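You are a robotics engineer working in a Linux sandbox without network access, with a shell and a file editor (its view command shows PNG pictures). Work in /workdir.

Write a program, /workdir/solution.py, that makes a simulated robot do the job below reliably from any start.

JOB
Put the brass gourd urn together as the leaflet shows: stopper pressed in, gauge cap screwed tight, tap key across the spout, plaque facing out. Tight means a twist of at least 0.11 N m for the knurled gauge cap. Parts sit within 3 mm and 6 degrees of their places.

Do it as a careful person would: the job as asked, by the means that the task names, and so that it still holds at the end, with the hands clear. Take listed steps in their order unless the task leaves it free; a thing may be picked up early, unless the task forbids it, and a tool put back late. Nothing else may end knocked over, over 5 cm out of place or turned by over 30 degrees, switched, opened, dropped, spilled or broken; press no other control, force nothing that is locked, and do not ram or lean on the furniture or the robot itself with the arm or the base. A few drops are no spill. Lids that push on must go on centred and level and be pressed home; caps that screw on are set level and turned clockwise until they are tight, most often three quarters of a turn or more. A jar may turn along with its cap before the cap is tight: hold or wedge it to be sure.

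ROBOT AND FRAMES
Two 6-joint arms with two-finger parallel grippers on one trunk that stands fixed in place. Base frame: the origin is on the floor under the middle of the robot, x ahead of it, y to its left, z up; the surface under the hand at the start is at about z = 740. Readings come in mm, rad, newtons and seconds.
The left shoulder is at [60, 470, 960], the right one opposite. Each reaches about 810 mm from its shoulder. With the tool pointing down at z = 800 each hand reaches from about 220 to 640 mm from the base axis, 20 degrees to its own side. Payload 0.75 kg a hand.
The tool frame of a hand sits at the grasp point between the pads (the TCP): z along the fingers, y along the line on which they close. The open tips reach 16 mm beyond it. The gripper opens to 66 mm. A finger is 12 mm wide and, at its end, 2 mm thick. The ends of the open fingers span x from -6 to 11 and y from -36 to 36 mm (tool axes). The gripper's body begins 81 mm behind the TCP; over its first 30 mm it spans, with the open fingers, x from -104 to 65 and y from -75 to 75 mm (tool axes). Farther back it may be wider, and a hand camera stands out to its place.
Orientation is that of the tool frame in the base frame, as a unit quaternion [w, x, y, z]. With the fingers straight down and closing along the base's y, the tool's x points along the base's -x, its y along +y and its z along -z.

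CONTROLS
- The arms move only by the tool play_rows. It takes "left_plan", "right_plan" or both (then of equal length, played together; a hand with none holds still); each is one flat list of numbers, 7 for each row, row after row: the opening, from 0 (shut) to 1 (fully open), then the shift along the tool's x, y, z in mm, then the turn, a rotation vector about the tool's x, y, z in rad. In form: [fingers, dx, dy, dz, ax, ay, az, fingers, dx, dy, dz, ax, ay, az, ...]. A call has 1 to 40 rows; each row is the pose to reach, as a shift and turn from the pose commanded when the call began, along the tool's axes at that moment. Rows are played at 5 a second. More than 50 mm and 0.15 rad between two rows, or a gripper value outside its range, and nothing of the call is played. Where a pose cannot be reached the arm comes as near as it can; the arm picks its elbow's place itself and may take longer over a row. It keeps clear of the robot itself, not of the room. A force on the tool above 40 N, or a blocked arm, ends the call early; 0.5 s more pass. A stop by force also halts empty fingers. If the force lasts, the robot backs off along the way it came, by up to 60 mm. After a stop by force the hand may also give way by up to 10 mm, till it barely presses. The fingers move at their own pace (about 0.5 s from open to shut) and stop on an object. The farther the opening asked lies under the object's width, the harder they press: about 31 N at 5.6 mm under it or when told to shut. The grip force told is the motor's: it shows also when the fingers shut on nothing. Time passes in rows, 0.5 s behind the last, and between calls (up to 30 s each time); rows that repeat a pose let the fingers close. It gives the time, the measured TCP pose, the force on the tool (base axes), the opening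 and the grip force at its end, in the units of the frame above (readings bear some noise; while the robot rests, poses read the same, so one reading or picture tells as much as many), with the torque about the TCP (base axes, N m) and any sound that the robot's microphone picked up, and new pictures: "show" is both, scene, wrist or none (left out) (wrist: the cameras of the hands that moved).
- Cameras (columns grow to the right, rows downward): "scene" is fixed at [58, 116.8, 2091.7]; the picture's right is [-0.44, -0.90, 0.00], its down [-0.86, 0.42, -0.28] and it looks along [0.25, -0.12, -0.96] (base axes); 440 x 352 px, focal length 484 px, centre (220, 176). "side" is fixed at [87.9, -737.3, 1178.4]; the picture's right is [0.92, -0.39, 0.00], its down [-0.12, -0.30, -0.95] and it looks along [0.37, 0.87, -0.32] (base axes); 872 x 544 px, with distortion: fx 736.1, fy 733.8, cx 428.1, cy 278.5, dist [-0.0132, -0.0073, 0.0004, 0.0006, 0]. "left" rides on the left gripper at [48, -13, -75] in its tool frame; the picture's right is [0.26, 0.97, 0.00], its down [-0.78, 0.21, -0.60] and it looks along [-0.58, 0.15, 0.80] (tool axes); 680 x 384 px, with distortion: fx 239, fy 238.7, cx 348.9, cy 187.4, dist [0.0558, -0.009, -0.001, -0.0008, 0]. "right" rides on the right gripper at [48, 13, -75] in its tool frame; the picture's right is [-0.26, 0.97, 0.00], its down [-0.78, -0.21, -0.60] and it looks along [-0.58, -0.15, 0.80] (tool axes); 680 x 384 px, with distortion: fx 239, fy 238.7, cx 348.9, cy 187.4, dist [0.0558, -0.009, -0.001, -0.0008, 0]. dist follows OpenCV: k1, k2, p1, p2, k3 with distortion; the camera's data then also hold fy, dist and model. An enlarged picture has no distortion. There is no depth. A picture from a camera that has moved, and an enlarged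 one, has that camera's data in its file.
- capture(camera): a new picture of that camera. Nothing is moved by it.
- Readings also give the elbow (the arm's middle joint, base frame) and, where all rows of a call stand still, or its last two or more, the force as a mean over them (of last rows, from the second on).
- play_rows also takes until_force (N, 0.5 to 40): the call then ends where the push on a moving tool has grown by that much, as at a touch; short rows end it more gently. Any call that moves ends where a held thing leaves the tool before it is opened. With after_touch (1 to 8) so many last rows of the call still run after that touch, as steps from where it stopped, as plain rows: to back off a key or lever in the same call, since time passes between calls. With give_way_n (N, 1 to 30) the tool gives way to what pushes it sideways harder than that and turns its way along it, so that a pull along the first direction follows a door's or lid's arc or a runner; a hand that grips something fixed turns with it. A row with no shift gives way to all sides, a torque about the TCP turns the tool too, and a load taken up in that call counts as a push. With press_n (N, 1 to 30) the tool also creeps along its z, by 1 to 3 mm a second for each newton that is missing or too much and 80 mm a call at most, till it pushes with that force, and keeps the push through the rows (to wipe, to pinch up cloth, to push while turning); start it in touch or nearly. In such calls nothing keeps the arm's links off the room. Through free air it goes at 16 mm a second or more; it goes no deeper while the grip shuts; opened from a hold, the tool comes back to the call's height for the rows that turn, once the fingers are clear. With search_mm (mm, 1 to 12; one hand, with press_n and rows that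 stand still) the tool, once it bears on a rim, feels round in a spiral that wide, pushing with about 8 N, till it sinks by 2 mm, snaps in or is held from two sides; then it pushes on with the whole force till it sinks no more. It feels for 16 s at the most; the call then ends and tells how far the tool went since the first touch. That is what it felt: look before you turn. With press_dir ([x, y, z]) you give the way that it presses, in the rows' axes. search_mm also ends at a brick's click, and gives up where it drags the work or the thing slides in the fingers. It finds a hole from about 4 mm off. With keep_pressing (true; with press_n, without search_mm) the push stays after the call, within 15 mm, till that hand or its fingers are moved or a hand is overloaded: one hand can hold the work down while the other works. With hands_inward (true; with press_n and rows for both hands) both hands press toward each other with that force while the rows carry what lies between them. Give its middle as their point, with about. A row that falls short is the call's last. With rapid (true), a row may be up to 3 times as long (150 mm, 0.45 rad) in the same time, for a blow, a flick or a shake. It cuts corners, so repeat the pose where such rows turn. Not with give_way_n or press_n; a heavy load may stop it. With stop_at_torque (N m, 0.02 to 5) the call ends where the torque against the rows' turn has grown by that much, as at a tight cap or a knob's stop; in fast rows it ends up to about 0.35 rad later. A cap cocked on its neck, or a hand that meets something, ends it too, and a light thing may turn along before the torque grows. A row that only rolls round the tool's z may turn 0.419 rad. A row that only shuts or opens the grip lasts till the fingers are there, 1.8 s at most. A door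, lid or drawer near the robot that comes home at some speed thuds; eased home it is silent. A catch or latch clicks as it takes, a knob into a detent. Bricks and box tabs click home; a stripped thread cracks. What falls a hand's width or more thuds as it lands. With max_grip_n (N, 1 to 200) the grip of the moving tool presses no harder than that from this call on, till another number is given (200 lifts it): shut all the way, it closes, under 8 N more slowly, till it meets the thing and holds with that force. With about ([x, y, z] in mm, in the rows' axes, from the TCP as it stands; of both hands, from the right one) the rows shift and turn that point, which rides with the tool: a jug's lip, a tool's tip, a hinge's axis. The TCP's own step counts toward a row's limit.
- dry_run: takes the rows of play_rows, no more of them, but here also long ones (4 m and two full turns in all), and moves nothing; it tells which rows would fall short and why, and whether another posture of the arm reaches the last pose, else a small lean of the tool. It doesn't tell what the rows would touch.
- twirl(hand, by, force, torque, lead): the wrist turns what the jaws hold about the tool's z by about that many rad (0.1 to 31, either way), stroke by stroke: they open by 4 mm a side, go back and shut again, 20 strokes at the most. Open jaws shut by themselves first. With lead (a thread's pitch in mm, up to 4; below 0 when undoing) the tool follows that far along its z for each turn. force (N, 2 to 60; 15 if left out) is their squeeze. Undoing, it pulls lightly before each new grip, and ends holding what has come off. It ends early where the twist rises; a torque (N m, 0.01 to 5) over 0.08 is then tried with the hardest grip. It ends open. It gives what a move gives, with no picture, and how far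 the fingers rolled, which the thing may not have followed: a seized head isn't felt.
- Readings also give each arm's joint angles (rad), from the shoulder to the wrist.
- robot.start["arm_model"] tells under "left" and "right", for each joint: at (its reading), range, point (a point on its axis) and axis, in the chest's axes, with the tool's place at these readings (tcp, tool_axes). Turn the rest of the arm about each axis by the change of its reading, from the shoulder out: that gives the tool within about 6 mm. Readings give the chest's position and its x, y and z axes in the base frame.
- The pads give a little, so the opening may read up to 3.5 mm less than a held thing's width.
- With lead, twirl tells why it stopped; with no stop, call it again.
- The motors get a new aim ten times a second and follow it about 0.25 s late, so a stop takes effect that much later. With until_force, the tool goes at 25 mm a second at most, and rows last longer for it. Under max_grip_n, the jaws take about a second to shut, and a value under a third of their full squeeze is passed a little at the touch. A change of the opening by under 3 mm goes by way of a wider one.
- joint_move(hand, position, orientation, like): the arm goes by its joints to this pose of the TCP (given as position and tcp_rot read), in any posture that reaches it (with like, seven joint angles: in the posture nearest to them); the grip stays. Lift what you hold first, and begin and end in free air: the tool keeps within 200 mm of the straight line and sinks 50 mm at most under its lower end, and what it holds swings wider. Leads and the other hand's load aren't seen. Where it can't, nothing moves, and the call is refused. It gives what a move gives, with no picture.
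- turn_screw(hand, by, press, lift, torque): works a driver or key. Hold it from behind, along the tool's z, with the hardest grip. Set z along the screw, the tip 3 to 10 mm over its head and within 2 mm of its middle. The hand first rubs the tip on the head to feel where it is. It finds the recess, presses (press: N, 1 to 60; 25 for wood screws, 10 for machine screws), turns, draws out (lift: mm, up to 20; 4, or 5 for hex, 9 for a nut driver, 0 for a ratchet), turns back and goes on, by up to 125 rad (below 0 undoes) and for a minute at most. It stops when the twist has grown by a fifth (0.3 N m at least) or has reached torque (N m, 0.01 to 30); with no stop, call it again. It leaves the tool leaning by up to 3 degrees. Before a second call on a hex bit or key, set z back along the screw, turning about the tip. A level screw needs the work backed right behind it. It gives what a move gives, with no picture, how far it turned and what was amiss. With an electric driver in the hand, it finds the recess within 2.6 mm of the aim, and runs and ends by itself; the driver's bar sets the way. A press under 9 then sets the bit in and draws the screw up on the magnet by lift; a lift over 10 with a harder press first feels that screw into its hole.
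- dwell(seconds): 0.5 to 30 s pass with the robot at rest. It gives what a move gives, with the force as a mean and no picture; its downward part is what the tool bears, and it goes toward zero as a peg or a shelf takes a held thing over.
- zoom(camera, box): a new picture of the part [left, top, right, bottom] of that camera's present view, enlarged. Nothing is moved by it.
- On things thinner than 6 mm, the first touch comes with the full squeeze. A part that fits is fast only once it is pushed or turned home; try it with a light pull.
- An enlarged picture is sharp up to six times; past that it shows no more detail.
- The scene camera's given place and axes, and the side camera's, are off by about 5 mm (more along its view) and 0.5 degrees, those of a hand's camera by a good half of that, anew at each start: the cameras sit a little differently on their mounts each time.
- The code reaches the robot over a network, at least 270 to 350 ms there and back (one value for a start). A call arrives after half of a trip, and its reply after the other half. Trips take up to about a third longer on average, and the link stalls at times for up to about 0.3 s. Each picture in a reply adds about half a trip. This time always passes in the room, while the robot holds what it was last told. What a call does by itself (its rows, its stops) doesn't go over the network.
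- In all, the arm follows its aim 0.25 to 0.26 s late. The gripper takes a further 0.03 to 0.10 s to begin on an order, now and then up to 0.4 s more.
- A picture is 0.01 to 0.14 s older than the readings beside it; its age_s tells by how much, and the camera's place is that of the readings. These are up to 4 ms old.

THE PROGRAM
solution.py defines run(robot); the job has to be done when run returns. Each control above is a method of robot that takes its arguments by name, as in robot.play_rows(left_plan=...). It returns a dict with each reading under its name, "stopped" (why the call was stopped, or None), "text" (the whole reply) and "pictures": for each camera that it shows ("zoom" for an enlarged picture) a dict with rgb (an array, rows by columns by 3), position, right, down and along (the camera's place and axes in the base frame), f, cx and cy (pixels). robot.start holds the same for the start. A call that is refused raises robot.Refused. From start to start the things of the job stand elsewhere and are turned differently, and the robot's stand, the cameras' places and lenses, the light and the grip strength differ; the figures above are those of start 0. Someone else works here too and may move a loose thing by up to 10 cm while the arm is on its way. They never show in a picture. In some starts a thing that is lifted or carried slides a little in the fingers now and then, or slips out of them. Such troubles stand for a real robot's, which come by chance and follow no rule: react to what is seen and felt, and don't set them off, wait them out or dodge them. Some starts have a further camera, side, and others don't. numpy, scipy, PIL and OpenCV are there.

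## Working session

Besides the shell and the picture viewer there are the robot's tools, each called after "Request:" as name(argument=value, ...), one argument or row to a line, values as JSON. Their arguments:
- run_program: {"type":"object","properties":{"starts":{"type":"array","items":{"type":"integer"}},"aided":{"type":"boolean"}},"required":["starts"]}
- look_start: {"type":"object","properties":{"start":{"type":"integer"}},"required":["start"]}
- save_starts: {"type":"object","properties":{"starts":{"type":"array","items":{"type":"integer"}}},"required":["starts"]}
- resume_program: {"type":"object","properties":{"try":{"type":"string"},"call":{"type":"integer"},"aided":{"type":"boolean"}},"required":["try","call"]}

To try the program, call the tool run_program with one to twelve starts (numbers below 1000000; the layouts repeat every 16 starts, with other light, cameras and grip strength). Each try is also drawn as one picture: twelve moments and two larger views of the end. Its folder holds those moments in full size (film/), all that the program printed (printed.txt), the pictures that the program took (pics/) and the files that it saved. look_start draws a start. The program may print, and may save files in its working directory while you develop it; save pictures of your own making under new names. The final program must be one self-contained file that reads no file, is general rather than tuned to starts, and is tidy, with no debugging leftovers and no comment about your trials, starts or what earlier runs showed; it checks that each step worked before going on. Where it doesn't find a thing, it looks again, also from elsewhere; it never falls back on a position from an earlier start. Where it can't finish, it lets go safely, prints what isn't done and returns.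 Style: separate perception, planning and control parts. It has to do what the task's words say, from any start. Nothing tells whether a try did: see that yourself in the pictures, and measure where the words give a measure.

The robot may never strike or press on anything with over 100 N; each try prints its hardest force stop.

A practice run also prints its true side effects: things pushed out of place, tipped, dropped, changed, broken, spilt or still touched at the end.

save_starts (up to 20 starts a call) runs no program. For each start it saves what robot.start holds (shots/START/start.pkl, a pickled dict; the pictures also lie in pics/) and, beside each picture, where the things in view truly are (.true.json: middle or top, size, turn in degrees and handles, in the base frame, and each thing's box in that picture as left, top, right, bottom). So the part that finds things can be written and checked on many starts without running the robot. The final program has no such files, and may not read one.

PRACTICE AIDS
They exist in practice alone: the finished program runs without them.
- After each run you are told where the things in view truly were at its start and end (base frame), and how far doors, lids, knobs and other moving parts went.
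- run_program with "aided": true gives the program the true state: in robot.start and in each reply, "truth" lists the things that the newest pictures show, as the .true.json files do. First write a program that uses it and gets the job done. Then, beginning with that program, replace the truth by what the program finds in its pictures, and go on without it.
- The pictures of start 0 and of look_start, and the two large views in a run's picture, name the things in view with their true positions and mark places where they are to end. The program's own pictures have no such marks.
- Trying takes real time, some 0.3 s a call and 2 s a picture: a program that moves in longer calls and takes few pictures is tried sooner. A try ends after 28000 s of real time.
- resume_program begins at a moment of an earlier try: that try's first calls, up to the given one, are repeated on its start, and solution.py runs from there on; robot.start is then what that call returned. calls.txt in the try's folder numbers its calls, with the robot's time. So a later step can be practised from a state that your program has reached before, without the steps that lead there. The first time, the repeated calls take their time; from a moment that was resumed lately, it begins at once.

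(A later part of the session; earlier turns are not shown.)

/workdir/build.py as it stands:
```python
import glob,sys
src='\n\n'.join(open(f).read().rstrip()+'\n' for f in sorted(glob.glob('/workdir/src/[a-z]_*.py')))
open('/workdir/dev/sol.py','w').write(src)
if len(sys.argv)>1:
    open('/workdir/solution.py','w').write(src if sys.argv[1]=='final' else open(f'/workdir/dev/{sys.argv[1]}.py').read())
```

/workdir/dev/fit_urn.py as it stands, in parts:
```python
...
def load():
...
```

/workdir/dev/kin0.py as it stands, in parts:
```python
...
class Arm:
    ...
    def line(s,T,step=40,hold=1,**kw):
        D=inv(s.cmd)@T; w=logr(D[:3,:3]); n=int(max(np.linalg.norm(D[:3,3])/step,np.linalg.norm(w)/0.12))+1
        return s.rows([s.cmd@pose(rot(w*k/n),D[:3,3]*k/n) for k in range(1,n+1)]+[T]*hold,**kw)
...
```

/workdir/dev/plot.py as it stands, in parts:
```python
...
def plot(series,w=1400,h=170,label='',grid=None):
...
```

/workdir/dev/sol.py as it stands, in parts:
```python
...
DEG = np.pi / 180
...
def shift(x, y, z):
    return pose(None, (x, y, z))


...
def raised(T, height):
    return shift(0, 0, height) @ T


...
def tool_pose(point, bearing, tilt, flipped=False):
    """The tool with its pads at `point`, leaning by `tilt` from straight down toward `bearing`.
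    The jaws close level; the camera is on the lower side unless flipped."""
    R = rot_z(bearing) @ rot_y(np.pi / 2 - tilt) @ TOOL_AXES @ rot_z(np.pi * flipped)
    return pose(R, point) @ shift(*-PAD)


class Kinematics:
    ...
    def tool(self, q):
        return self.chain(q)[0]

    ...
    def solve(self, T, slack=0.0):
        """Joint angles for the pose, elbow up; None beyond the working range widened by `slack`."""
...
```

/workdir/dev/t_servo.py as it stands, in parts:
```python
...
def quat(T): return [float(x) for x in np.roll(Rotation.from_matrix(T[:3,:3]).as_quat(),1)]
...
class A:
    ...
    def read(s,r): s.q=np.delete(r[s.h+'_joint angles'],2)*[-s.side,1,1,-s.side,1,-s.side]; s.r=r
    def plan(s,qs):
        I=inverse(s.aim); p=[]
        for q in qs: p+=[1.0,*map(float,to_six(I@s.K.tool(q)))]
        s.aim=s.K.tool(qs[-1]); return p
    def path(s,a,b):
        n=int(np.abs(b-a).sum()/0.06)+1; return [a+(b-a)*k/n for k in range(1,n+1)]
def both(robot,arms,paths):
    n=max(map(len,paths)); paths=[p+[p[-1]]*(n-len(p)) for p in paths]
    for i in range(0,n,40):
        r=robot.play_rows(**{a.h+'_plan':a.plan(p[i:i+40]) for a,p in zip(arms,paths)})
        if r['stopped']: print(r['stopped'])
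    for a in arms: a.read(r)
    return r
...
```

Request:
run_program(
  starts=[0,5,7],
  aided=true,
)

```text
start 0: the program ran to its end; ended at 242 s after 108 calls; force stops 0; side effects: none; picture: runs/011_start0/film.png
truly, at the start (base frame, mm): brass gourd urn middle [478.0, 39.0, 814.0], turned 176.0 degrees; riser stem middle [555.0, 247.0, 822.0], turned 122.0 degrees; herb basket middle [420.0, 219.0, 767.0], turned 10.0 degrees; spreader disc middle [318.0, 227.0, 748.0], turned 139.0 degrees; brass dome middle [481.0, -155.0, 792.0], turned -34.0 degrees; tap key middle [284.0, -75.0, 767.0], turned -90.0 degrees; sight tube middle [284.0, -175.0, 789.0], turned 90.0 degrees; red tea plaque middle [284.0, 110.0, 766.0], turned -90.0 degrees; brass stopper middle [371.0, -169.0, 759.0], turned 67.0 degrees; knurled gauge cap middle [316.0, -16.0, 758.0], turned 158.0 degrees; yellow packet middle [324.0, 355.0, 749.0], turned -86.0 degrees; green packet middle [409.0, 355.0, 749.0], turned -90.0 degrees; blue packet middle [494.0, 355.0, 749.0], turned -94.0 degrees; gourd urn leaflet middle [731.0, 87.0, 873.0], turned -82.0 degrees; orange tin middle [579.0, 360.0, 749.0], turned -90.0 degrees; red gift box right front ear middle [339.0, 454.0, 741.0], turned to -0.0 degrees (shut 90.0, open 0.0)
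truly, at the end (base frame, mm): brass gourd urn middle [478.0, 39.0, 814.0], turned 176.0 degrees; riser stem middle [555.0, 247.0, 822.0], turned 122.0 degrees; herb basket middle [420.0, 219.0, 767.0], turned 10.0 degrees; spreader disc middle [318.0, 227.0, 748.0], turned 139.0 degrees; brass dome middle [481.0, -155.0, 792.0], turned -34.0 degrees; tap key middle [284.0, -75.0, 767.0], turned -90.0 degrees; sight tube middle [284.0, -175.0, 789.0], turned 90.0 degrees; red tea plaque middle [284.0, 110.0, 766.0], turned -90.0 degrees; brass stopper middle [371.0, -169.0, 759.0], turned 67.0 degrees; knurled gauge cap middle [316.0, -16.0, 758.0], turned 158.0 degrees; yellow packet middle [324.0, 355.0, 749.0], turned -86.0 degrees; red gift box right front ear middle [339.0, 454.0, 741.0], turned to -0.0 degrees (shut 90.0, open 0.0); green packet middle [409.0, 355.0, 749.0], turned -90.0 degrees; red gift box inner wall middle [285.0, 580.0, 741.0], turned to -0.0 degrees (shut 90.0, open 0.0); red gift box wall top middle [312.0, 580.0, 741.0], turned to -0.0 degrees (shut 90.0, open 0.0); red gift box right side middle [434.0, 454.0, 741.0], turned to 0.0 degrees (shut 90.0, open 0.0)
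truly, parts that move: red gift box right front ear turns from 90 (shut) to 0 (open) degrees: -0 at the start, -0 to -0 on the way, -0 at the end; red gift box inner wall turns from 90 (shut) to 0 (open) degrees: -0 at the start, -0 to -0 on the way, -0 at the end; red gift box wall top turns from 90 (shut) to 0 (open) degrees: -0 at the start, -0 to -0 on the way, -0 at the end; red gift box front wall turns from 90 (shut) to 0 (open) degrees: -0 at the start, -0 to -0 on the way, -0 at the end; red gift box right side turns from 90 (shut) to 0 (open) degrees: 0 at the start, 0 to 0 on the way, 0 at the end; red gift box right back ear turns from 90 (shut) to 0 (open) degrees: 0 at the start, 0 to 0 on the way, 0 at the end

start 5: the program ran to its end; ended at 238 s after 106 calls; force stops 0; side effects: none; picture: runs/011_start5/film.png
truly, at the start (base frame, mm): brass gourd urn middle [500.0, -28.0, 814.0], turned -84.0 degrees; riser stem middle [624.0, 221.0, 822.0], turned 118.0 degrees; herb basket middle [462.0, 140.0, 767.0], turned 146.0 degrees; spreader disc middle [345.0, 182.0, 748.0], turned -67.0 degrees; brass dome middle [581.0, -217.0, 792.0], turned 178.0 degrees; tap key middle [334.0, -125.0, 767.0], turned -90.0 degrees; sight tube middle [334.0, -225.0, 789.0], turned 90.0 degrees; red tea plaque middle [334.0, 60.0, 766.0], turned -90.0 degrees; brass stopper middle [464.0, -235.0, 759.0], turned 148.0 degrees; knurled gauge cap middle [333.0, -15.0, 758.0], turned 30.0 degrees; yellow packet middle [374.0, 305.0, 749.0], turned -86.0 degrees; green packet middle [459.0, 305.0, 749.0], turned -90.0 degrees; blue packet middle [544.0, 305.0, 749.0], turned -94.0 degrees; red gift box right front ear middle [389.0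, 404.0, 741.0], turned to -0.0 degrees (shut 90.0, open 0.0); red gift box right side middle [484.0, 404.0, 741.0], turned to 0.0 degrees (shut 90.0, open 0.0); orange tin middle [629.0, 310.0, 749.0], turned -90.0 degrees
truly, at the end (base frame, mm): brass gourd urn middle [500.0, -28.0, 814.0], turned -84.0 degrees; riser stem middle [624.0, 221.0, 822.0], turned 118.0 degrees; herb basket middle [462.0, 140.0, 767.0], turned 146.0 degrees; spreader disc middle [345.0, 182.0, 748.0], turned -67.0 degrees; brass dome middle [581.0, -217.0, 792.0], turned 178.0 degrees; tap key middle [334.0, -125.0, 767.0], turned -90.0 degrees; sight tube middle [334.0, -225.0, 789.0], turned 90.0 degrees; red tea plaque middle [334.0, 60.0, 766.0], turned -90.0 degrees; brass stopper middle [464.0, -235.0, 759.0], turned 148.0 degrees; knurled gauge cap middle [333.0, -15.0, 758.0], turned 30.0 degrees; yellow packet middle [374.0, 305.0, 749.0], turned -86.0 degrees; red gift box right front ear middle [389.0, 404.0, 741.0], turned to -0.0 degrees (shut 90.0, open 0.0); red gift box inner wall middle [335.0, 530.0, 741.0], turned to -0.0 degrees (shut 90.0, open 0.0); red gift box wall top middle [363.0, 530.0, 741.0], turned to -0.0 degrees (shut 90.0, open 0.0); red gift box front wall middle [391.0, 530.0, 741.0], turned to -0.0 degrees (shut 90.0, open 0.0)
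truly, parts that move: red gift box right front ear turns from 90 (shut) to 0 (open) degrees: -0 at the start, -0 to -0 on the way, -0 at the end; red gift box right side turns from 90 (shut) to 0 (open) degrees: 0 at the start, 0 to 0 on the way, 0 at the end; red gift box inner wall turns from 90 (shut) to 0 (open) degrees: -0 at the start, -0 to -0 on the way, -0 at the end; red gift box wall top turns from 90 (shut) to 0 (open) degrees: -0 at the start, -0 to -0 on the way, -0 at the end; red gift box front wall turns from 90 (shut) to 0 (open) degrees: -0 at the start, -0 to -0 on the way, -0 at the end; red gift box right back ear turns from 90 (shut) to 0 (open) degrees: 0 at the start, 0 to 0 on the way, 0 at the end

start 7: the program ran to its end; ended at 244 s after 108 calls; force stops 0; side effects: none; picture: runs/011_start7/film.png
truly, at the start (base frame, mm): brass gourd urn middle [526.0, -9.0, 814.0], turned -96.0 degrees; riser stem middle [573.0, 168.0, 822.0], turned -2.0 degrees; herb basket middle [462.0, 191.0, 767.0], turned -115.0 degrees; spreader disc middle [324.0, -17.0, 748.0], turned 169.0 degrees; brass dome middle [603.0, -209.0, 792.0], turned 119.0 degrees; tap key middle [334.0, -125.0, 767.0], turned -90.0 degrees; sight tube middle [334.0, -225.0, 789.0], turned 90.0 degrees; red tea plaque middle [334.0, 60.0, 766.0], turned -90.0 degrees; brass stopper middle [424.0, -182.0, 759.0], turned 65.0 degrees; knurled gauge cap middle [405.0, -242.0, 758.0], turned -121.0 degrees; yellow packet middle [374.0, 305.0, 749.0], turned -86.0 degrees; green packet middle [459.0, 305.0, 749.0], turned -90.0 degrees; blue packet middle [544.0, 305.0, 749.0], turned -94.0 degrees; red gift box right front ear middle [389.0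, 404.0, 741.0], turned to -0.0 degrees (shut 90.0, open 0.0); red gift box right side middle [484.0, 404.0, 741.0], turned to 0.0 degrees (shut 90.0, open 0.0); orange tin middle [629.0, 310.0, 749.0], turned -90.0 degrees
truly, at the end (base frame, mm): brass gourd urn middle [526.0, -9.0, 814.0], turned -96.0 degrees; riser stem middle [573.0, 168.0, 822.0], turned -2.0 degrees; herb basket middle [462.0, 191.0, 767.0], turned -115.0 degrees; spreader disc middle [324.0, -17.0, 748.0], turned 169.0 degrees; brass dome middle [603.0, -209.0, 792.0], turned 119.0 degrees; tap key middle [334.0, -125.0, 767.0], turned -90.0 degrees; sight tube middle [334.0, -225.0, 789.0], turned 90.0 degrees; red tea plaque middle [334.0, 60.0, 766.0], turned -90.0 degrees; brass stopper middle [424.0, -182.0, 759.0], turned 65.0 degrees; knurled gauge cap middle [405.0, -242.0, 758.0], turned -121.0 degrees; yellow packet middle [374.0, 305.0, 749.0], turned -86.0 degrees; red gift box right front ear middle [389.0, 404.0, 741.0], turned to -0.0 degrees (shut 90.0, open 0.0); red gift box inner wall middle [335.0, 530.0, 741.0], turned to -0.0 degrees (shut 90.0, open 0.0); red gift box wall top middle [362.0, 530.0, 741.0], turned to -0.0 degrees (shut 90.0, open 0.0); red gift box front wall middle [390.0, 530.0, 741.0], turned to -0.0 degrees (shut 90.0, open 0.0)
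truly, parts that move: red gift box right front ear turns from 90 (shut) to 0 (open) degrees: -0 at the start, -0 to -0 on the way, -0 at the end; red gift box right side turns from 90 (shut) to 0 (open) degrees: 0 at the start, 0 to 0 on the way, 0 at the end; red gift box inner wall turns from 90 (shut) to 0 (open) degrees: -0 at the start, -0 to -0 on the way, -0 at the end; red gift box wall top turns from 90 (shut) to 0 (open) degrees: -0 at the start, -0 to -0 on the way, -0 at the end; red gift box front wall turns from 90 (shut) to 0 (open) degrees: -0 at the start, -0 to -0 on the way, -0 at the end; red gift box right back ear turns from 90 (shut) to 0 (open) degrees: 0 at the start, 0 to 0 on the way, 0 at the end
```

```bash
ls /workdir/runs
```

```text
002_start0
003_start0
005_start14
005_start3
005_start5
005_start6
006_start5
007_start2
008_start2
009_start12
010_start12
011_start0
011_start5
011_start7
```

```bash
cd /workdir/dev && cat > servo_an.py <<'EOF'
from sol import *
import pickle
np.set_printoptions(suppress=True,linewidth=170,precision=1)
for s in (0,5,7):
    log=pickle.load(open(f'../runs/011_start{s}/log.pkl','rb'))['log']
    for h,side in (('left',1),('right',-1)):
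        K=Kinematics((60,470*side,960)); L=[x for x in log if x['h']==h]
        if s==0 and side==1:
            for x in L[:36]:
                print(x['k'],x['step'],(1000*(x['g']-x['q0'])).round(0),(1000*(x['q']-x['g'])).round(0),(K.tool(x['q'])-x['T'])[:3,3],(1000*(x['q2']-x['q'])).round(0) if 'q2' in x else '')
        out=[]
        for j in range(6):
            M=[x for x in L if x['sg'][j]!=0 and abs(x['q'][j]-x['q0'][j])>.002 and (x['q'][j]-x['q0'][j])*x['sg'][j]>0]
            A=np.array([(1,x['sg'][j]) for x in M]); b=np.array([1000*(x['q'][j]-x['g'][j]) for x in M]); c=np.linalg.lstsq(A,b,rcond=None)[0]
            out.append(f'j{j} n{len(M)} b{c[0]:.1f} over{c[1]:.1f} r{np.std(b-A@c):.1f}')
        print(s,h,' | '.join(out))
EOF
python servo_an.py
```

```text
0 0 [-292.  858. -325.  230. -462. -706.] [  0.  13.  -1.   7. -11.   3.] [ 3.2 -1.  -4.4] 
0 1 [  0. -13.   0.  -7.  11.   0.] [ 0.  6. -2. -7.  5.  3.] [-0.5 -0.8 -2. ] 
0 2 [ 0. -6.  3.  7.  0. -6.] [ 0.  6. -3.  9.  3. -1.] [ 0.9  1.8 -1.5] 
0 3 [ 0. -6.  3. -9. -8.  0.] [ 0.  2. -1. -5. -5.  0.] [ 0.5 -1.4 -0.3] [0. 0. 0. 0. 0. 0.]
0 4 [  0.   3.  22.   8. -20.   0.] [  0.  13.  -1.  10. -14.   0.] [ 3.9 -1.  -4.2] 
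0 5 [  0.  -8.  21.  -7. -11. -13.] [  0.   6.  -4.  -4. -10.  -6.] [ 2.1 -2.6 -0.6] 
0 6 [  0.   0.  24.   7. -14.   0.] [  0.   0.  -1.  12. -12.   0.] [ 3.2 -0.2  1.5] 
0 7 [  0.   7.  20.  -8. -13.  -8.] [  0.   7.   4.  -2. -16.  -2.] [ 1.3 -1.7 -3.9] 
0 8 [ 0. -7. -4.  0. 16.  0.] [ 0. -2.  2.  3. 10.  1.] [-1.6  2.1 -0.5] [ 0. -1. -1.  0.  0.  0.]
0 9 [  1.   2.   4.   0. -14.   0.] [ 3.  1.  6.  2. -9.  0.] [ 0.8  1.2 -2.1] 
0 10 [-3.  1. -5.  0.  0.  0.] [ 1.  6.  5.  4. -2.  0.] [ 1.1  1.1 -3.7] 
0 11 [-1. -6. -5. -6.  7.  0.] [-1. -3.  3. -3. 11.  0.] [-2.5  1.5 -0.4] 
1 0 [  22. -150.  -63.  -68.   40.  341.] [ 1. -1.  2. -0. -0.  3.] [-0.1  0.6 -0.6] 
1 1 [ 0.  0. -2.  0.  0.  0.] [ 0.  0. -1.  2.  2.  0.] [0.3 0.8 0.5] 
1 2 [0. 0. 0. 0. 0. 0.] [0. 0. 0. 0. 0. 0.] [0.3 0.8 0.5] 
1 3 [0. 0. 0. 0. 0. 0.] [ 0.  0.  0. -2.  0.  0.] [0.1 0.5 0.4] [ 0.  0.  0.  0. -2.  0.]
1 4 [  0.   3.  25.   0. -26.  -8.] [ 0.  7.  1.  2.  1. -2.] [ 0.5 -0.  -3.6] 
1 5 [  0.  -5.  23.   0. -27.   0.] [ 0.  3. -7.  0. -0.  0.] [ 1.3 -1.2  1.4] 
1 6 [  0.   0.  30.   6. -25.  -9.] [ 0.  0. -1.  2.  2.  4.] [0.2 0.7 0.4] 
1 7 [  0.   4.  23.   0. -28. -10.] [ 0.  7.  4.  5. -4. -1.] [ 0.8  0.5 -3.9] 
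1 8 [ 0. -7. -4.  0.  0.  0.] [ 0.  2. -2.  6.  0. -2.] [2.2 0.6 0.8] [0. 0. 0. 1. 0. 0.]
1 9 [-5. -6. -2. -9. 14.  0.] [-2.  0.  2.  2. -1.  0.] [-0.5 -0.1 -0.9] 
1 10 [-2. -7.  5.  0.  0.  0.] [-1.  6. -3.  2. -6.  0.] [ 1.8 -1.7 -0.9] 
1 11 [ 0. -6.  3.  0.  7.  0.] [ 0.  2.  2.  4. -1.  0.] [ 0.3  0.5 -1.4] 
2 0 [  42.  417. -629. -102.  388.   69.] [ 3.  5.  6. -8. -1. 12.] [-0.3  0.5 -4.6] 
2 1 [ -3.  -5.  -6.   8.   0. -12.] [ 3.  5. -4.  4.  5.  3.] [ 1.7  2.  -1.2] 
2 2 [-3. -5.  4.  0.  0.  0.] [-1.  2.  6.  3. -3.  0.] [-0.3  1.6 -2.9] 
2 3 [ 0. -2. -6. -7.  0.  0.] [ 0. -0.  1. -6.  2.  3.] [-1.4 -0.7 -0.5] [ 0.  0. -2.  0. -2.  0.]
2 4 [  0.   0.  30.   6. -28.  -9.] [ 0.  0. -5.  7. -7.  4.] [ 2.4 -0.5  1.6] 
2 5 [  0.  -1.  32.  -6. -20.  -6.] [ 0.  1. -8. -9. -6. -3.] [ 1.  -3.3  2.2] 
2 6 [  0.   0.  34.  10. -20.   0.] [  0.   0. -13.   5.  -3.   2.] [ 2.9 -1.3  4.3] 
2 7 [  0.   0.  37.   0. -23.   0.] [  0.   0. -11.   2.  -3.   0.] [ 2.9 -0.9  4.5] 
2 8 [ 0.  0. 11. -7.  0.  0.] [ 0.  0. -0. -7. -2.  0.] [-0.2 -2.   0.5] [0. 0. 1. 0. 0. 0.]
2 9 [ 2. -4. 12.  7.  0.  0.] [ 5.  2.  4. 11. -7.  4.] [ 2.6  3.8 -2.1] 
2 10 [ -6.  -4.  -2. -11.   0.  -8.] [  5.   4.  -7. -12.   0.   4.] [ 1.8 -1.3  0.2] 
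2 11 [-5. -4.  7. 12.  0.  0.] [ 3.  4. -7.  7. -2.  0.] [3.7 0.5 0.6] 
0 left j0 n26 b0.5 over1.4 r1.5 | j1 n42 b5.2 over3.6 r2.8 | j2 n53 b-1.2 over-0.4 r4.2 | j3 n39 b1.1 over6.1 r3.5 | j4 n43 b-1.5 over4.6 r4.9 | j5 n26 b1.8 over1.9 r3.6
0 right j0 n22 b0.9 over-0.1 r2.3 | j1 n58 b4.3 over3.8 r2.9 | j2 n54 b1.2 over1.1 r4.5 | j3 n21 b-1.8 over5.2 r4.4 | j4 n46 b-2.9 over5.7 r4.7 | j5 n21 b2.7 over1.3 r4.3
5 left j0 n17 b0.1 over-0.2 r1.8 | j1 n36 b5.8 over3.8 r1.9 | j2 n54 b-1.2 over1.2 r2.1 | j3 n27 b2.5 over5.8 r4.1 | j4 n49 b-1.3 over6.5 r4.5 | j5 n27 b1.6 over1.3 r3.0
5 right j0 n16 b-0.2 over0.5 r0.9 | j1 n43 b6.0 over3.8 r2.2 | j2 n51 b-1.4 over-0.6 r2.9 | j3 n26 b-2.2 over5.9 r3.6 | j4 n49 b-0.9 over5.5 r4.2 | j5 n19 b-0.2 over2.1 r3.7
7 left j0 n18 b0.7 over-0.6 r1.9 | j1 n50 b4.5 over2.9 r3.2 | j2 n56 b1.0 over1.7 r5.3 | j3 n26 b0.1 over5.9 r4.6 | j4 n48 b-2.3 over4.8 r5.1 | j5 n28 b2.5 over3.9 r3.7
7 right j0 n22 b0.8 over1.6 r1.9 | j1 n43 b5.4 over5.0 r2.6 | j2 n45 b-1.2 over0.3 r3.3 | j3 n28 b-2.3 over6.2 r4.3 | j4 n44 b-1.9 over4.8 r4.2 | j5 n24 b0.1 over3.9 r5.3
```

```bash
cd /workdir/dev && cat plot.py; cat > servo_an2.py <<'EOF'
from sol import *
import pickle
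W,H=300,260; im=np.full((H*2,W*6,3),255,np.uint8)
cols=[(255,0,0),(0,150,0),(0,0,255)]
for j in range(6):
  for rel in (0,1):
    ox,oy=j*W+W//2,rel*H+H//2
    for t in range(-40,41,10): cv2.line(im,(ox+int(t*3.3),oy-H//2),(ox+int(t*3.3),oy+H//2),(225,)*3 if t else (0,0,0))
    for t in range(-20,21,5): cv2.line(im,(ox-W//2,oy+t*6),(ox+W//2,oy+t*6),(225,)*3 if t else (0,0,0))
    for s,col in zip((0,5,7),cols):
        for x in pickle.load(open(f'../runs/011_start{s}/log.pkl','rb'))['log']:
            if x['k']%2!=rel: continue
            sag=(x['g']-x['mid'])[j]
            X=np.clip(1000*(x['edge'][j]+sag-x['q0'][j]),-43,43); Y=1000*(x['edge'][j]+sag-x['q'][j])
            if rel: X=np.clip(1000*(x['g'][j]-x['q0'][j]),-43,43); Y=1000*(x['g'][j]-x['q'][j])
            cv2.circle(im,(int(ox+X*3.3),int(oy-Y*6)),2,col,-1)
cv2.imwrite('/tmp/m.png',im)
EOF
python servo_an2.py
```

```text
import numpy as np,cv2
def plot(series,w=1400,h=170,label='',grid=None):
    im=np.full((h,w,3),255,np.uint8); al=np.concatenate([np.asarray(s,float) for s in series]); lo,hi=np.nanmin(al),np.nanmax(al); hi=max(hi,lo+1e-6)
    Y=lambda v:int(h-8-(v-lo)/(hi-lo)*(h-16))
    g=grid or 10**np.floor(np.log10(hi-lo))
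    for v in np.arange(np.ceil(lo/g)*g,hi+1e-9,g): cv2.line(im,(0,Y(v)),(w,Y(v)),(220,220,220)); cv2.putText(im,f'{v:.4g}',(0,Y(v)),0,.35,(0,0,0))
    for s,c in zip(series,[(0,0,255),(255,0,0),(0,160,0),(200,0,200),(0,0,0),(255,140,0)]):
        P=np.array([(30+i*(w-40)/max(1,len(s)-1),Y(v)) for i,v in enumerate(s)],np.int32); cv2.polylines(im,[P],False,c,1,cv2.LINE_AA)
    cv2.putText(im,label,(60,12),0,.45,(0,0,0)); cv2.line(im,(0,h-1),(w,h-1),(0,0,0)); return im
```

View /tmp/m.png

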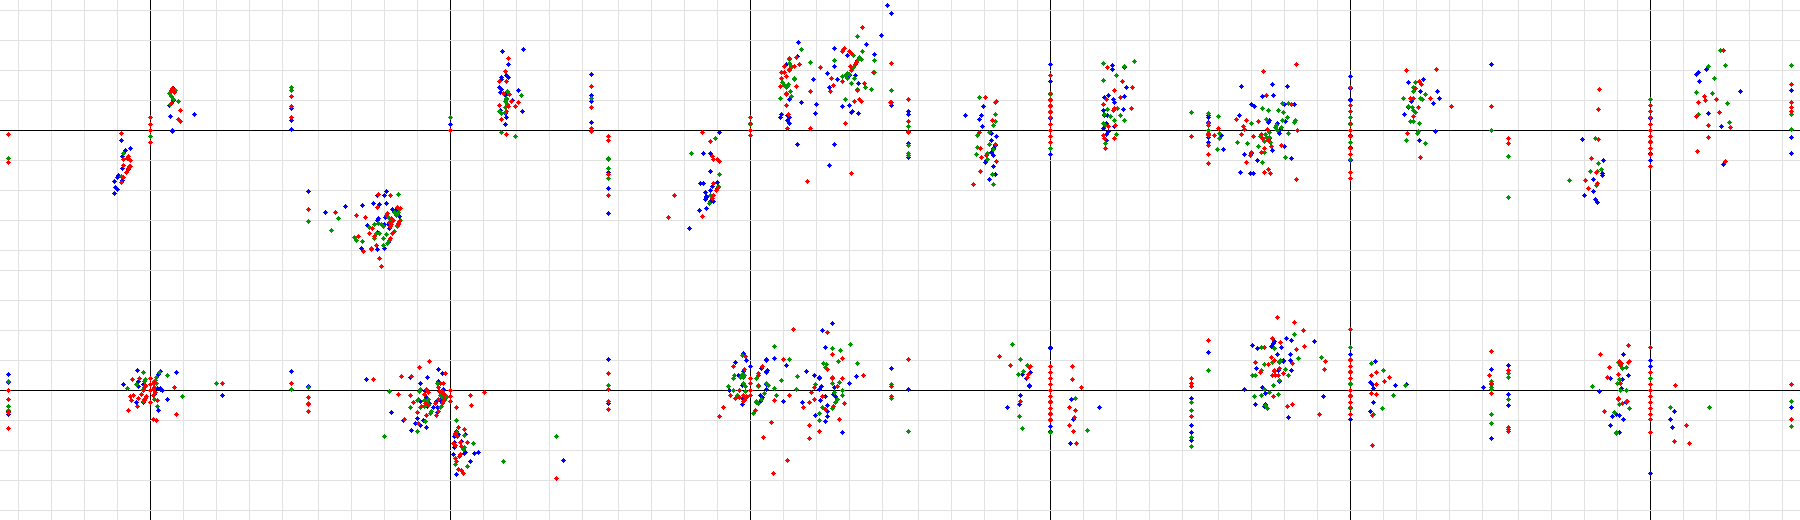

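```bash
cd /workdir/dev && cat ../runs/009_start12/solution.py | head -40; python - <<'EOF'
import pickle
log=pickle.load(open('../runs/009_start12/log.pkl','rb')); print(type(log),len(log)); print(str(log[0])[:300] if not isinstance(log,tuple) else str(log[0][0])[:300])
EOF
```

```text
import sys; sys.path.insert(0,'/workdir/dev')
from kin0 import *
def run(robot):
    log=[]; A={h:Arm(robot,h,log) for h in ('left','right')}
    park={h:A[h].k.ik(A[h].tool([250,-330*A[h].k.sg,1100],20)) for h in A}
    for h in A:
        a=A[h]; t=a.cmd.copy(); t[2,3]=max(t[2,3],1060); a.line(t); a.joints(park[h])
        r=robot.joint_move(hand=h,position=list(a.cmd[:3,3]),orientation=list(np.roll(Rot.from_matrix(a.cmd[:3,:3]).as_quat(),1)))
    a=A['right']; q0=a.k.ik(a.tool([450,-30,960],35),a.q); a.joints(q0,hold=0)
    for i in range(12):
        r=robot.dwell(seconds=0.5); log.append(('move','right',a.cmd.copy(),r))
    for i in range(12): a.rows([a.cmd])
    for j in range(6):
        st=(0.001,0.002,0.002,0.002,0.002,0.002)[j]
        for k in list(range(1,16))+list(range(14,-16,-1))+list(range(-14,1)):
            a.rows([a.k.fk(q0+np.eye(6)[j]*st*k)])
    pickle.dump(log,open('log.pkl','wb'))
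<class 'list'> 389
('move', 'left', array([[-9.99942007e-01,  4.09947117e-03, -9.95871533e-03,
         2.73200000e+02],
       [ 3.89949696e-03,  9.99792027e-01,  2.00174178e-02,
         9.69000000e+01],
       [ 1.00387050e-02,  1.99774229e-02, -9.99750032e-01,
         1.06550000e+03],
       [ 0.00000000e+00,  0.
```

```bash
cd /workdir/dev && python - <<'EOF'
from sol import *
from plot import plot
import pickle
log=pickle.load(open('../runs/009_start12/log.pkl','rb'))[-360:]
K=Kinematics((60,-470,960))
Q=np.array([np.delete(l[3]['right_joint angles'],2) for l in log]); C=np.array([K.solve(l[2],.2) for l in log])
ims=[plot([1000*(Q[:,j]-C[0,j]),1000*(C[:,j]-C[0,j])],w=1500,h=150,label=f'j{j}',grid=10) for j in range(6)]
cv2.imwrite('/tmp/m.png',np.vstack(ims))
EOF
```

```text
(no output)
```

View /tmp/m.png

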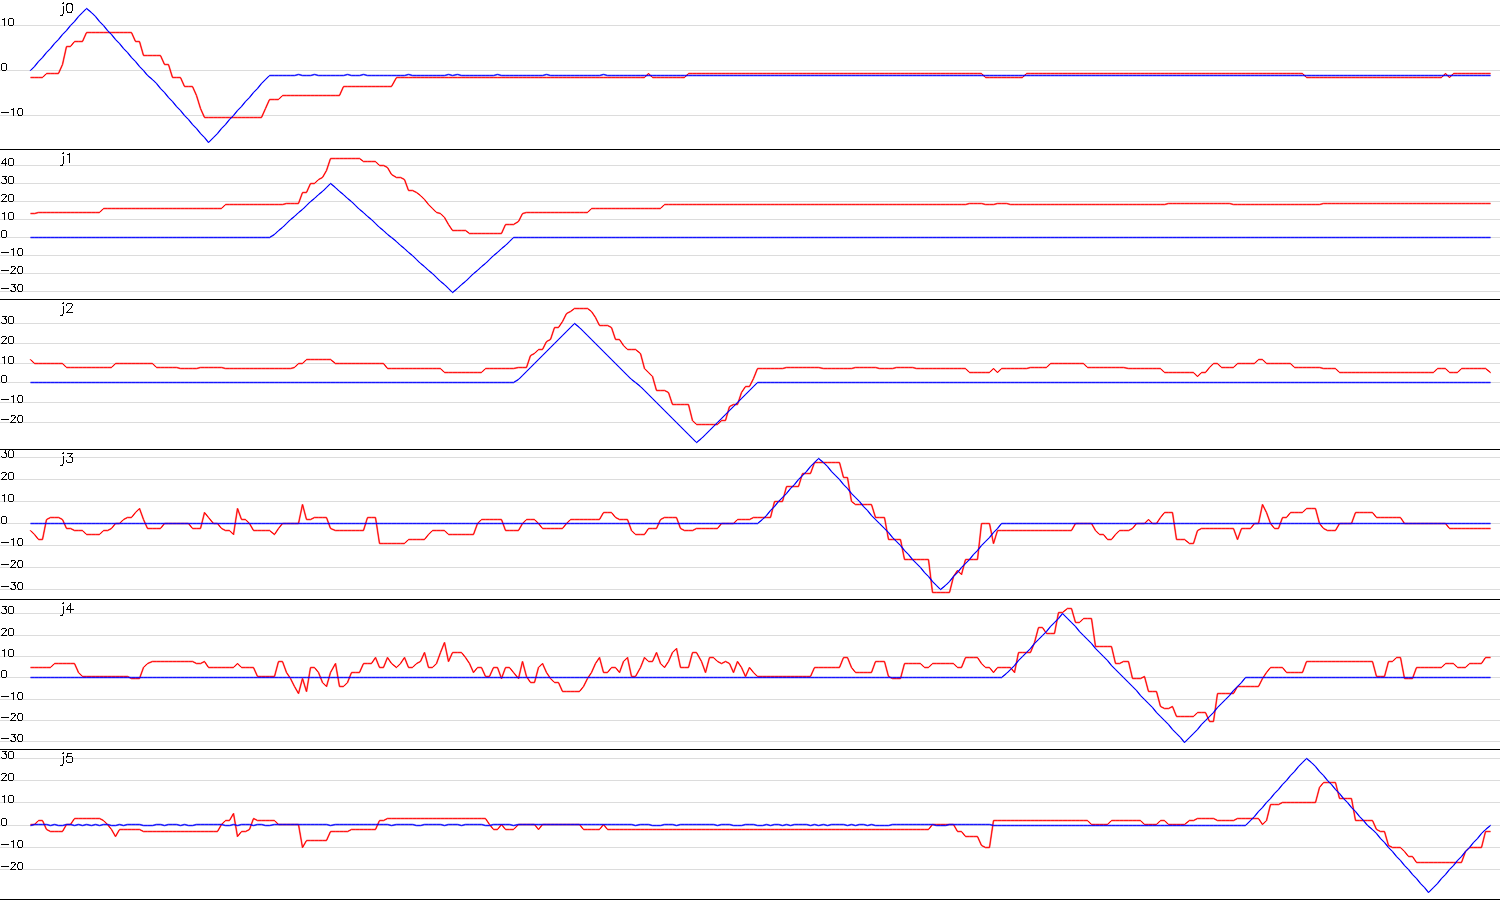

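```bash
cd /workdir && cp dev/t_servo.py dev/t_base.py && cat > dev/t_modes.py <<'EOF'
import sys; sys.path.insert(0,'/workdir/dev')
from t_base import *
def run(robot):
    a=A(robot,'right',-1); T=a.K.tool(a.q); q1=a.K.solve(raised(T,max(0,1060-T[2,3])),.1)
    q0=a.K.solve(tool_pose((470,-90,1010),0.6,35*DEG)); both(robot,[a],[a.path(a.q,q1)+a.path(q1,q0)]); log={}
    for mode in ('joint','like','give','until','plain','torque'):
        T=a.K.tool(q0); robot.joint_move(hand='right',position=[float(x) for x in T[:3,3]],orientation=quat(T)); a.aim=T; L=[]
        for k in list(range(1,9))+list(range(7,-9,-1)):
            q=q0+np.array([.002,0,0,0,0,0])*k; T=a.K.tool(q)
            try:
                if mode in('joint','like'):
                    kw=dict(like=[float(x) for x in np.insert(q,2,0)]) if mode=='like' else {}
                    r=robot.joint_move(hand='right',position=[float(x) for x in T[:3,3]],orientation=quat(T),**kw); a.aim=T
                else: r=robot.play_rows(right_plan=a.plan([q]),**dict(give=dict(give_way_n=30),until=dict(until_force=40),plain={},torque=dict(stop_at_torque=5))[mode])
            except robot.Refused as e: print(mode,e); break
            a.read(r); L.append((q,a.q.copy(),r['t'],r['stopped']))
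        log[mode]=L
        if L:
            E=np.array([1000*(l[1]-l[0]) for l in L]); print(mode,'sd',E.std(0).round(1),'step sd',np.diff(E,axis=0).std(0).round(1),'dt',round((L[-1][2]-L[0][2])/len(L),2),{l[3] for l in L})
            print(r['text'][:160].replace('\n',' '))
    pickle.dump(log,open('log.pkl','wb'))
EOF
python build.py t_modes
```

```text
(no output)
```

Request:
run_program(
  starts=[12],
)

```text
start 12: the program ran to its end; ended at 168 s after 152 calls; force stops 0; side effects: none; picture: runs/012_start12/film.png
truly, at the start (base frame, mm): brass gourd urn middle [487.0, 113.0, 814.0], turned -87.0 degrees; riser stem middle [547.0, 314.0, 822.0], turned -135.0 degrees; herb basket middle [322.0, 83.0, 767.0], turned -102.0 degrees; spreader disc middle [457.0, 287.0, 748.0], turned 33.0 degrees; brass dome middle [590.0, -100.0, 792.0], turned 85.0 degrees; tap key middle [334.0, -25.0, 767.0], turned -90.0 degrees; sight tube middle [334.0, -125.0, 789.0], turned 90.0 degrees; red tea plaque middle [334.0, 160.0, 766.0], turned -90.0 degrees; brass stopper middle [451.0, -105.0, 759.0], turned -2.0 degrees; knurled gauge cap middle [402.0, -42.0, 758.0], turned -4.0 degrees
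truly, at the end (base frame, mm): brass gourd urn middle [487.0, 113.0, 814.0], turned -87.0 degrees; riser stem middle [547.0, 314.0, 822.0], turned -135.0 degrees; herb basket middle [322.0, 83.0, 767.0], turned -102.0 degrees; spreader disc middle [457.0, 287.0, 748.0], turned 33.0 degrees; brass dome middle [590.0, -100.0, 792.0], turned 85.0 degrees; tap key middle [334.0, -25.0, 767.0], turned -90.0 degrees; sight tube middle [334.0, -125.0, 789.0], turned 90.0 degrees; red tea plaque middle [334.0, 160.0, 766.0], turned -90.0 degrees; brass stopper middle [451.0, -105.0, 759.0], turned -2.0 degrees; knurled gauge cap middle [402.0, -42.0, 758.0], turned -4.0 degrees; gourd urn leaflet middle [808.0, 74.0, 873.0], turned -79.0 degrees
joint sd [5.2 2.  0.5 3.5 3.2 3.5] step sd [1.5 0.9 0.4 2.9 2.3 1.4] dt 1.0 {None}
t: 36.0 left_position: [273.1, 97.0, 1065.5] left_tcp_rot: [-0.004, 0.003, 1.0, 0.011] left_ft_force: [0.7, 0.2, 0.0] left_moment: [-0.02, -0.01, 0.02] left_wid
like sd [5.7 1.  0.9 3.5 2.5 3.8] step sd [1.5 0.4 0.6 3.5 2.2 2.7] dt 1.0 {None}
t: 62.1 left_position: [273.1, 97.0, 1065.7] left_tcp_rot: [-0.003, 0.003, 1.0, 0.01] left_ft_force: [-0.6, 0.4, 0.6] left_moment: [0.02, 0.03, -0.01] left_widt
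give sd [6.6 0.  0.9 2.1 3.  1.7] step sd [1.5 0.  0.6 1.8 2.9 1.5] dt 1.01 {None}
t: 88.5 left_position: [273.1, 97.0, 1065.8] left_tcp_rot: [-0.003, 0.003, 1.0, 0.01] left_ft_force: [0.0, 0.0, 0.4] left_moment: [-0.01, 0.0, 0.02] left_width:
until sd [5.6 0.6 0.3 3.1 2.3 3.8] step sd [1.5 0.4 0.2 2.9 1.9 1.9] dt 1.0 {None}
t: 114.4 left_position: [273.1, 97.0, 1065.8] left_tcp_rot: [-0.003, 0.003, 1.0, 0.01] left_ft_force: [-0.4, -1.2, 0.6] left_moment: [0.02, -0.03, 0.01] left_wi
plain sd [5.3 0.  1.  4.1 2.4 5. ] step sd [1.4 0.  0.6 2.7 2.3 1.7] dt 1.02 {None}
t: 141.1 left_position: [273.1, 97.1, 1065.8] left_tcp_rot: [-0.003, 0.003, 1.0, 0.01] left_ft_force: [-0.5, -0.5, -0.5] left_moment: [0.0, 0.0, 0.01] left_widt
torque sd [5.9 0.  0.4 2.  2.3 2.7] step sd [1.6 0.  0.4 2.  1.8 0.8] dt 1.01 {None}
t: 167.4 left_position: [273.1, 97.1, 1065.9] left_tcp_rot: [-0.003, 0.003, 1.0, 0.01] left_ft_force: [-0.4, 0.2, -0.6] left_moment: [-0.02, 0.0, -0.01] left_wi
```

```bash
cd /workdir/dev && python - <<'EOF'
from sol import *
import pickle
log=pickle.load(open('../runs/012_start12/log.pkl','rb'))
for j in (0,3,4,5):
    print('j',j)
    for m,L in log.items(): print('%7s'%m,' '.join('%3d'%round(1000*(l[1]-(l[0] if j else L[0][0]))[j]) for l in L))
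EOF
```

```text
j 0
  joint  -1  -1  -1   1   4   6   6   8   8   8   8   8   8   8   8   4   1  -1  -1  -4  -4  -6  -8 -11
   like -10  -6  -1   1   3   6   8   8   8   8   8   8   8   8   4   4   3   1  -1  -4  -6  -6  -8 -13
   give  -6  -4  -3  -1   1   3   4   4   4   6   6   6   6   6   6   4   4   1  -1  -3  -6  -6  -8 -11
  until  -8  -4  -3   1   4   4   4   6   6   6   6   6   6   6   6   3   3   1  -3  -4  -8 -10 -11 -11
  plain  -4  -1  -1   1   4   4   4   6   6   6   6   6   6   6   6   3   1  -1  -3  -4  -6  -8  -8 -11
 torque  -4  -4  -4  -1  -1   3   4   6   6   6   6   6   6   6   6   4   3   1  -3  -4  -8 -10 -11 -11
j 3
  joint  -2  -4  -4  -6  -6  -8   1   1   1   1   3   5   6  -1  -1   1   3   5   1  -1   1   1  -2  -2
   like   5   5   1  -2  -2  -6  -8   3   5  -1  -1  -1   5   5   6   3   3   3   3   3   3  -1  -1   3
   give   1  -1   1   3   3   3   3   3   3   3   5   1   1   3   3  -2  -2  -2  -1  -1  -1   3   3   3
  until   3   1  -2  -4  -6   3   3   1   1   1   3   5   6   6   6   3  -1   1  -1   1   1   5   6   1
  plain  -2  -4  -4  -4  -4   5   5   5   5   5   6   8  10   5   5   6   5   5   3   5   6   5  -1  -1
 torque   5   5   5   3   5   3   3   3   3   5   6   6   6   1  -1   1   1   3   5   5   6   8   3   3
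j 4
  joint  -2  -2  -2   7   7   7   3   3   3   3   1   1   0   0   0   1   5   5   5   5   7   7   7   7
   like   5   5   5   5   5   7   7   5   5   7   7   7   7   7   7   8   8   8   1   1   1   1   1   8
   give   1   1   8  10  10   8   8   5   5   3   1   3   3   3   3   5   5   5   3   0  -2   7   5   3
  until   1   1   5   7   7   8   5   5   5   7   7   7   5   3   1   3   5   5   3   1   0   3   3   7
  plain   7   7   3   3   3   5   5   5   7   7   7   5   5  12  10  10   7   7   5   5   5   1   5   5
 torque   3   5   5   7   7   7   5   5   5   3   3   3   3  10  10  10  10   8   7   7   7   7   8   7
j 5
  joint  -2   2   4   5   5   5   5   5   5   5   2   0  -3  -2  -2  -2  -2  -3  -3  -3  -3  -3  -3  -3
   like  -2  -2  -2   0   2   7   9  -2  -5  -5  -5  -5  -5  -5  -5  -5  -5  -5  -5  -5  -5  -5  -5  -5
   give  -5   0   2   0   0   0   0   0   0   0  -2  -2  -2  -2  -2  -5  -3  -3  -3  -3  -3  -3  -3  -3
  until  -3  -2  -2  -2   2   2   2   2   2   2   2  -2  -3  -9  -7  -7  -7  -7  -5  -5  -7  -7  -7  -7
  plain   0   4   4   4   4   2   2   0   2   0  -2  -5  -9  -9  -9  -9  -9  -9  -7  -7  -7  -7  -7  -7
 torque   0   0   0   0   0   0   0   0   0   0  -2  -3  -3  -2  -2  -2  -2  -3  -3  -3  -5  -7  -9  -9
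```

```bash
cd /workdir && cat > dev/t_modes.py <<'EOF'
import sys; sys.path.insert(0,'/workdir/dev')
from t_base import *
def run(robot):
    a=A(robot,'right',-1); T=a.K.tool(a.q); q1=a.K.solve(raised(T,max(0,1060-T[2,3])),.1)
    q0=a.K.solve(tool_pose((470,-90,1010),0.6,35*DEG)); both(robot,[a],[a.path(a.q,q1)+a.path(q1,q0)]); log={}
    T=a.K.tool(q0); robot.joint_move(hand='right',position=[float(x) for x in T[:3,3]],orientation=quat(T)); a.aim=T
    def go(qs):
        r=robot.play_rows(right_plan=a.plan(qs)); a.read(r); return a.q.copy()
    def show(n,L):
        E=1000*np.array(L); print(n)
        for j in range(6): print('   ',j,' '.join('%3d'%round(e) for e in E[:,j]))
    ex=np.array([.02,.035,.03,.03,.03,.03])
    show('same goal, all joints from above',[go([q0+ex]*3+[q0]*2)-q0 for k in range(12)])
    L=[]
    for k in range(20):
        g=q0+np.array([0,0,0,.001,0,0])*k; L.append(go([g+ex]*3+[g]*2)-g)
    show('j3 ramp, all from above',L); L=[]
    for k in range(20):
        g=q0+np.array([.0005,0,0,0,0,0])*k; L.append(go([g+ex]*3+[g]*2)-g)
    show('j0 ramp, all from above',L); L=[]
    go([q0]*2); T0=a.K.tool(q0)
    for k in range(24):
        g=a.K.solve(shift(0,0,-.5*k)@T0); L.append(go([g])-g)
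    show('pure z ramp',L); L=[]
    for k in range(24):
        g=a.K.solve(shift(.5*k,-.5*k,-12)@T0); L.append(go([g])-g)
    show('pure side ramp',L)
EOF
python build.py t_modes
```

```text
(no output)
```

Request:
run_program(
  starts=[12],
)

```text
start 12: the program ran to its end; ended at 159 s after 104 calls; force stops 0; side effects: none; picture: runs/013_start12/film.png
truly, at the start (base frame, mm): brass gourd urn middle [487.0, 113.0, 814.0], turned -87.0 degrees; riser stem middle [547.0, 314.0, 822.0], turned -135.0 degrees; herb basket middle [322.0, 83.0, 767.0], turned -102.0 degrees; spreader disc middle [457.0, 287.0, 748.0], turned 33.0 degrees; brass dome middle [590.0, -100.0, 792.0], turned 85.0 degrees; tap key middle [334.0, -25.0, 767.0], turned -90.0 degrees; sight tube middle [334.0, -125.0, 789.0], turned 90.0 degrees; red tea plaque middle [334.0, 160.0, 766.0], turned -90.0 degrees; brass stopper middle [451.0, -105.0, 759.0], turned -2.0 degrees; knurled gauge cap middle [402.0, -42.0, 758.0], turned -4.0 degrees
truly, at the end (base frame, mm): brass gourd urn middle [487.0, 113.0, 814.0], turned -87.0 degrees; riser stem middle [547.0, 314.0, 822.0], turned -135.0 degrees; herb basket middle [322.0, 83.0, 767.0], turned -102.0 degrees; spreader disc middle [457.0, 287.0, 748.0], turned 33.0 degrees; brass dome middle [590.0, -100.0, 792.0], turned 85.0 degrees; tap key middle [334.0, -25.0, 767.0], turned -90.0 degrees; sight tube middle [334.0, -125.0, 789.0], turned 90.0 degrees; red tea plaque middle [334.0, 160.0, 766.0], turned -90.0 degrees; brass stopper middle [451.0, -105.0, 759.0], turned -2.0 degrees; knurled gauge cap middle [402.0, -42.0, 758.0], turned -4.0 degrees; gourd urn leaflet middle [808.0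, 74.0, 873.0], turned -79.0 degrees
 2   1
    3   3  -1   5   6   6   6   1   5   5   5  10  10
    4  10   1   5  12   8  10  10   3   5   7  15  10
    5   9   9   4  -3  -3  -2   4   4   2  -3  -9  -5
j3 ramp, all from above
    0   6   5   8   5   3   3   1   3   1   1   5   6  12   5  10   5   3   5   5   5
    1  36  36  31  34  34  33  33  33  29  34  33  40  40  38  38  38  38  38  41  38
    2   8   9  22  15   6  18  20  15  15   8  15  -1   2   4  11   9   6   8   1  11
    3   3   7  -1   3   4   7   7   6   4  11   2  -1  -4   4   1   5   3   5   6  -2
    4   7  12   5   7  12   3   7   8   8  14   5  15  17  14   8   8  12   8  17   1
    5   0  -2   7   2   2  -2  -3  -3  -7  -7   5  11  18  -2   4   0   2   2   0   5
j0 ramp, all from above
    0   6   2   9   6   4   3   2   4   1   3   3   4   6   5   5  -2   0  -3   1   3
    1  36  33  33  34  34  33  31  36  36  33  31  29  33  36  38  40  38  36  43  38
    2   6   9  15  11  15  16  22   9   9   6  13  13   8   6   6   8   4  13  -3   4
    3  -1   5  -1   5   6   3   5   3  10   5   6   8   5   3   3   8  10  12   5   3
    4  14  14   1   8  10   7   7  10  10  19  12  12  14  10   8  10  15   5  14  12
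    5   7   4   7   2  -2   5   2   7  -5   0   0  -2   4   0   4  -3  -3  -5  -3   2
pure z ramp
    0   3   3   3   3   3   3   3   3   3   3   1   1   1   1   1   1   1   1   1   1   1   1   1   1
    1  34  34  34  33  33  32  32  31  31  31  30  30  30  30  27  27  27  26  26  26  25  25  25  24
    2   2   1   0  -1  -3  -4  -5  -7  -8  -9 -10 -12 -11 -10 -11 -10 -12 -13 -14 -12  -9  -8  -7  -6
    3   5   5   5   6   7   7   7   7   8   8   8   8   8   9   9   9   9   9   9   9   7   5   6   6
    4  10  12  13  15  16  16  16  18  17  17  18  18  16  14  16  17  18  17  17  18  13  11  11  10
    5  -3  -3  -4  -6  -6  -6  -7  -7  -7  -8  -8  -8  -9  -9  -9 -10 -10 -10 -11 -11  -9  -7  -5  -5
pure side ramp
    0  -1   1   2   4   5   4   5   5   4   5   7   4   6   6   6   6   5   5   7   5   7   4   6   5
    1  24  24  24  24  24  24  24  24  24  24  24  22  22  22  22  22  22  22  22  21  21  21  21  21
    2  -7  -4  -2   0   0   0   0   0   1   1   1   1   1   1   1   1   1   1   1   4   4   4   4   4
    3   4   3   2   0   1   2   3   1   1   0  -1   1   0   1   0  -1   0   1  -1   1   0   1  -1   2
    4  12   9   7   7   8   6   6   6   6   7   7   7   7   7   8   8   8   6   6   7   7   7   7   6
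    5  -6  -3  -1   1   3   3   4   6   3   5   7   7   9   7   7   8   9   9   9   6   9   6   8   6
```

```bash
cat /workdir/runs/013_start12/printed.txt
```

```text
same goal, all joints from above
    0   6   8   5   3   5   5   6   5   3   3  -1   3
    1  33  29  33  36  36  34  33  33  38  38  38  40
    2  15  23  15   8   9  13  11  23  11   6   2   1
    3   3  -1   5   6   6   6   1   5   5   5  10  10
    4  10   1   5  12   8  10  10   3   5   7  15  10
    5   9   9   4  -3  -3  -2   4   4   2  -3  -9  -5
j3 ramp, all from above
    0   6   5   8   5   3   3   1   3   1   1   5   6  12   5  10   5   3   5   5   5
    1  36  36  31  34  34  33  33  33  29  34  33  40  40  38  38  38  38  38  41  38
    2   8   9  22  15   6  18  20  15  15   8  15  -1   2   4  11   9   6   8   1  11
    3   3   7  -1   3   4   7   7   6   4  11   2  -1  -4   4   1   5   3   5   6  -2
    4   7  12   5   7  12   3   7   8   8  14   5  15  17  14   8   8  12   8  17   1
    5   0  -2   7   2   2  -2  -3  -3  -7  -7   5  11  18  -2   4   0   2   2   0   5
j0 ramp, all from above
    0   6   2   9   6   4   3   2   4   1   3   3   4   6   5   5  -2   0  -3   1   3
    1  36  33  33  34  34  33  31  36  36  33  31  29  33  36  38  40  38  36  43  38
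    2   6   9  15  11  15  16  22   9   9   6  13  13   8   6   6   8   4  13  -3   4
    3  -1   5  -1   5   6   3   5   3  10   5   6   8   5   3   3   8  10  12   5   3
    4  14  14   1   8  10   7   7  10  10  19  12  12  14  10   8  10  15   5  14  12
    5   7   4   7   2  -2   5   2   7  -5   0   0  -2   4   0   4  -3  -3  -5  -3   2
pure z ramp
    0   3   3   3   3   3   3   3   3   3   3   1   1   1   1   1   1   1   1   1   1   1   1   1   1
    1  34  34  34  33  33  32  32  31  31  31  30  30  30  30  27  27  27  26  26  26  25  25  25  24
    2   2   1   0  -1  -3  -4  -5  -7  -8  -9 -10 -12 -11 -10 -11 -10 -12 -13 -14 -12  -9  -8  -7  -6
    3   5   5   5   6   7   7   7   7   8   8   8   8   8   9   9   9   9   9   9   9   7   5   6   6
    4  10  12  13  15  16  16  16  18  17  17  18  18  16  14  16  17  18  17  17  18  13  11  11  10
    5  -3  -3  -4  -6  -6  -6  -7  -7  -7  -8  -8  -8  -9  -9  -9 -10 -10 -10 -11 -11  -9  -7  -5  -5
pure side ramp
    0  -1   1   2   4   5   4   5   5   4   5   7   4   6   6   6   6   5   5   7   5   7   4   6   5
    1  24  24  24  24  24  24  24  24  24  24  24  22  22  22  22  22  22  22  22  21  21  21  21  21
    2  -7  -4  -2   0   0   0   0   0   1   1   1   1   1   1   1   1   1   1   1   4   4   4   4   4
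    3   4   3   2   0   1   2   3   1   1   0  -1   1   0   1   0  -1   0   1  -1   1   0   1  -1   2
    4  12   9   7   7   8   6   6   6   6   7   7   7   7   7   8   8   8   6   6   7   7   7   7   6
    5  -6  -3  -1   1   3   3   4   6   3   5   7   7   9   7   7   8   9   9   9   6   9   6   8   6
```

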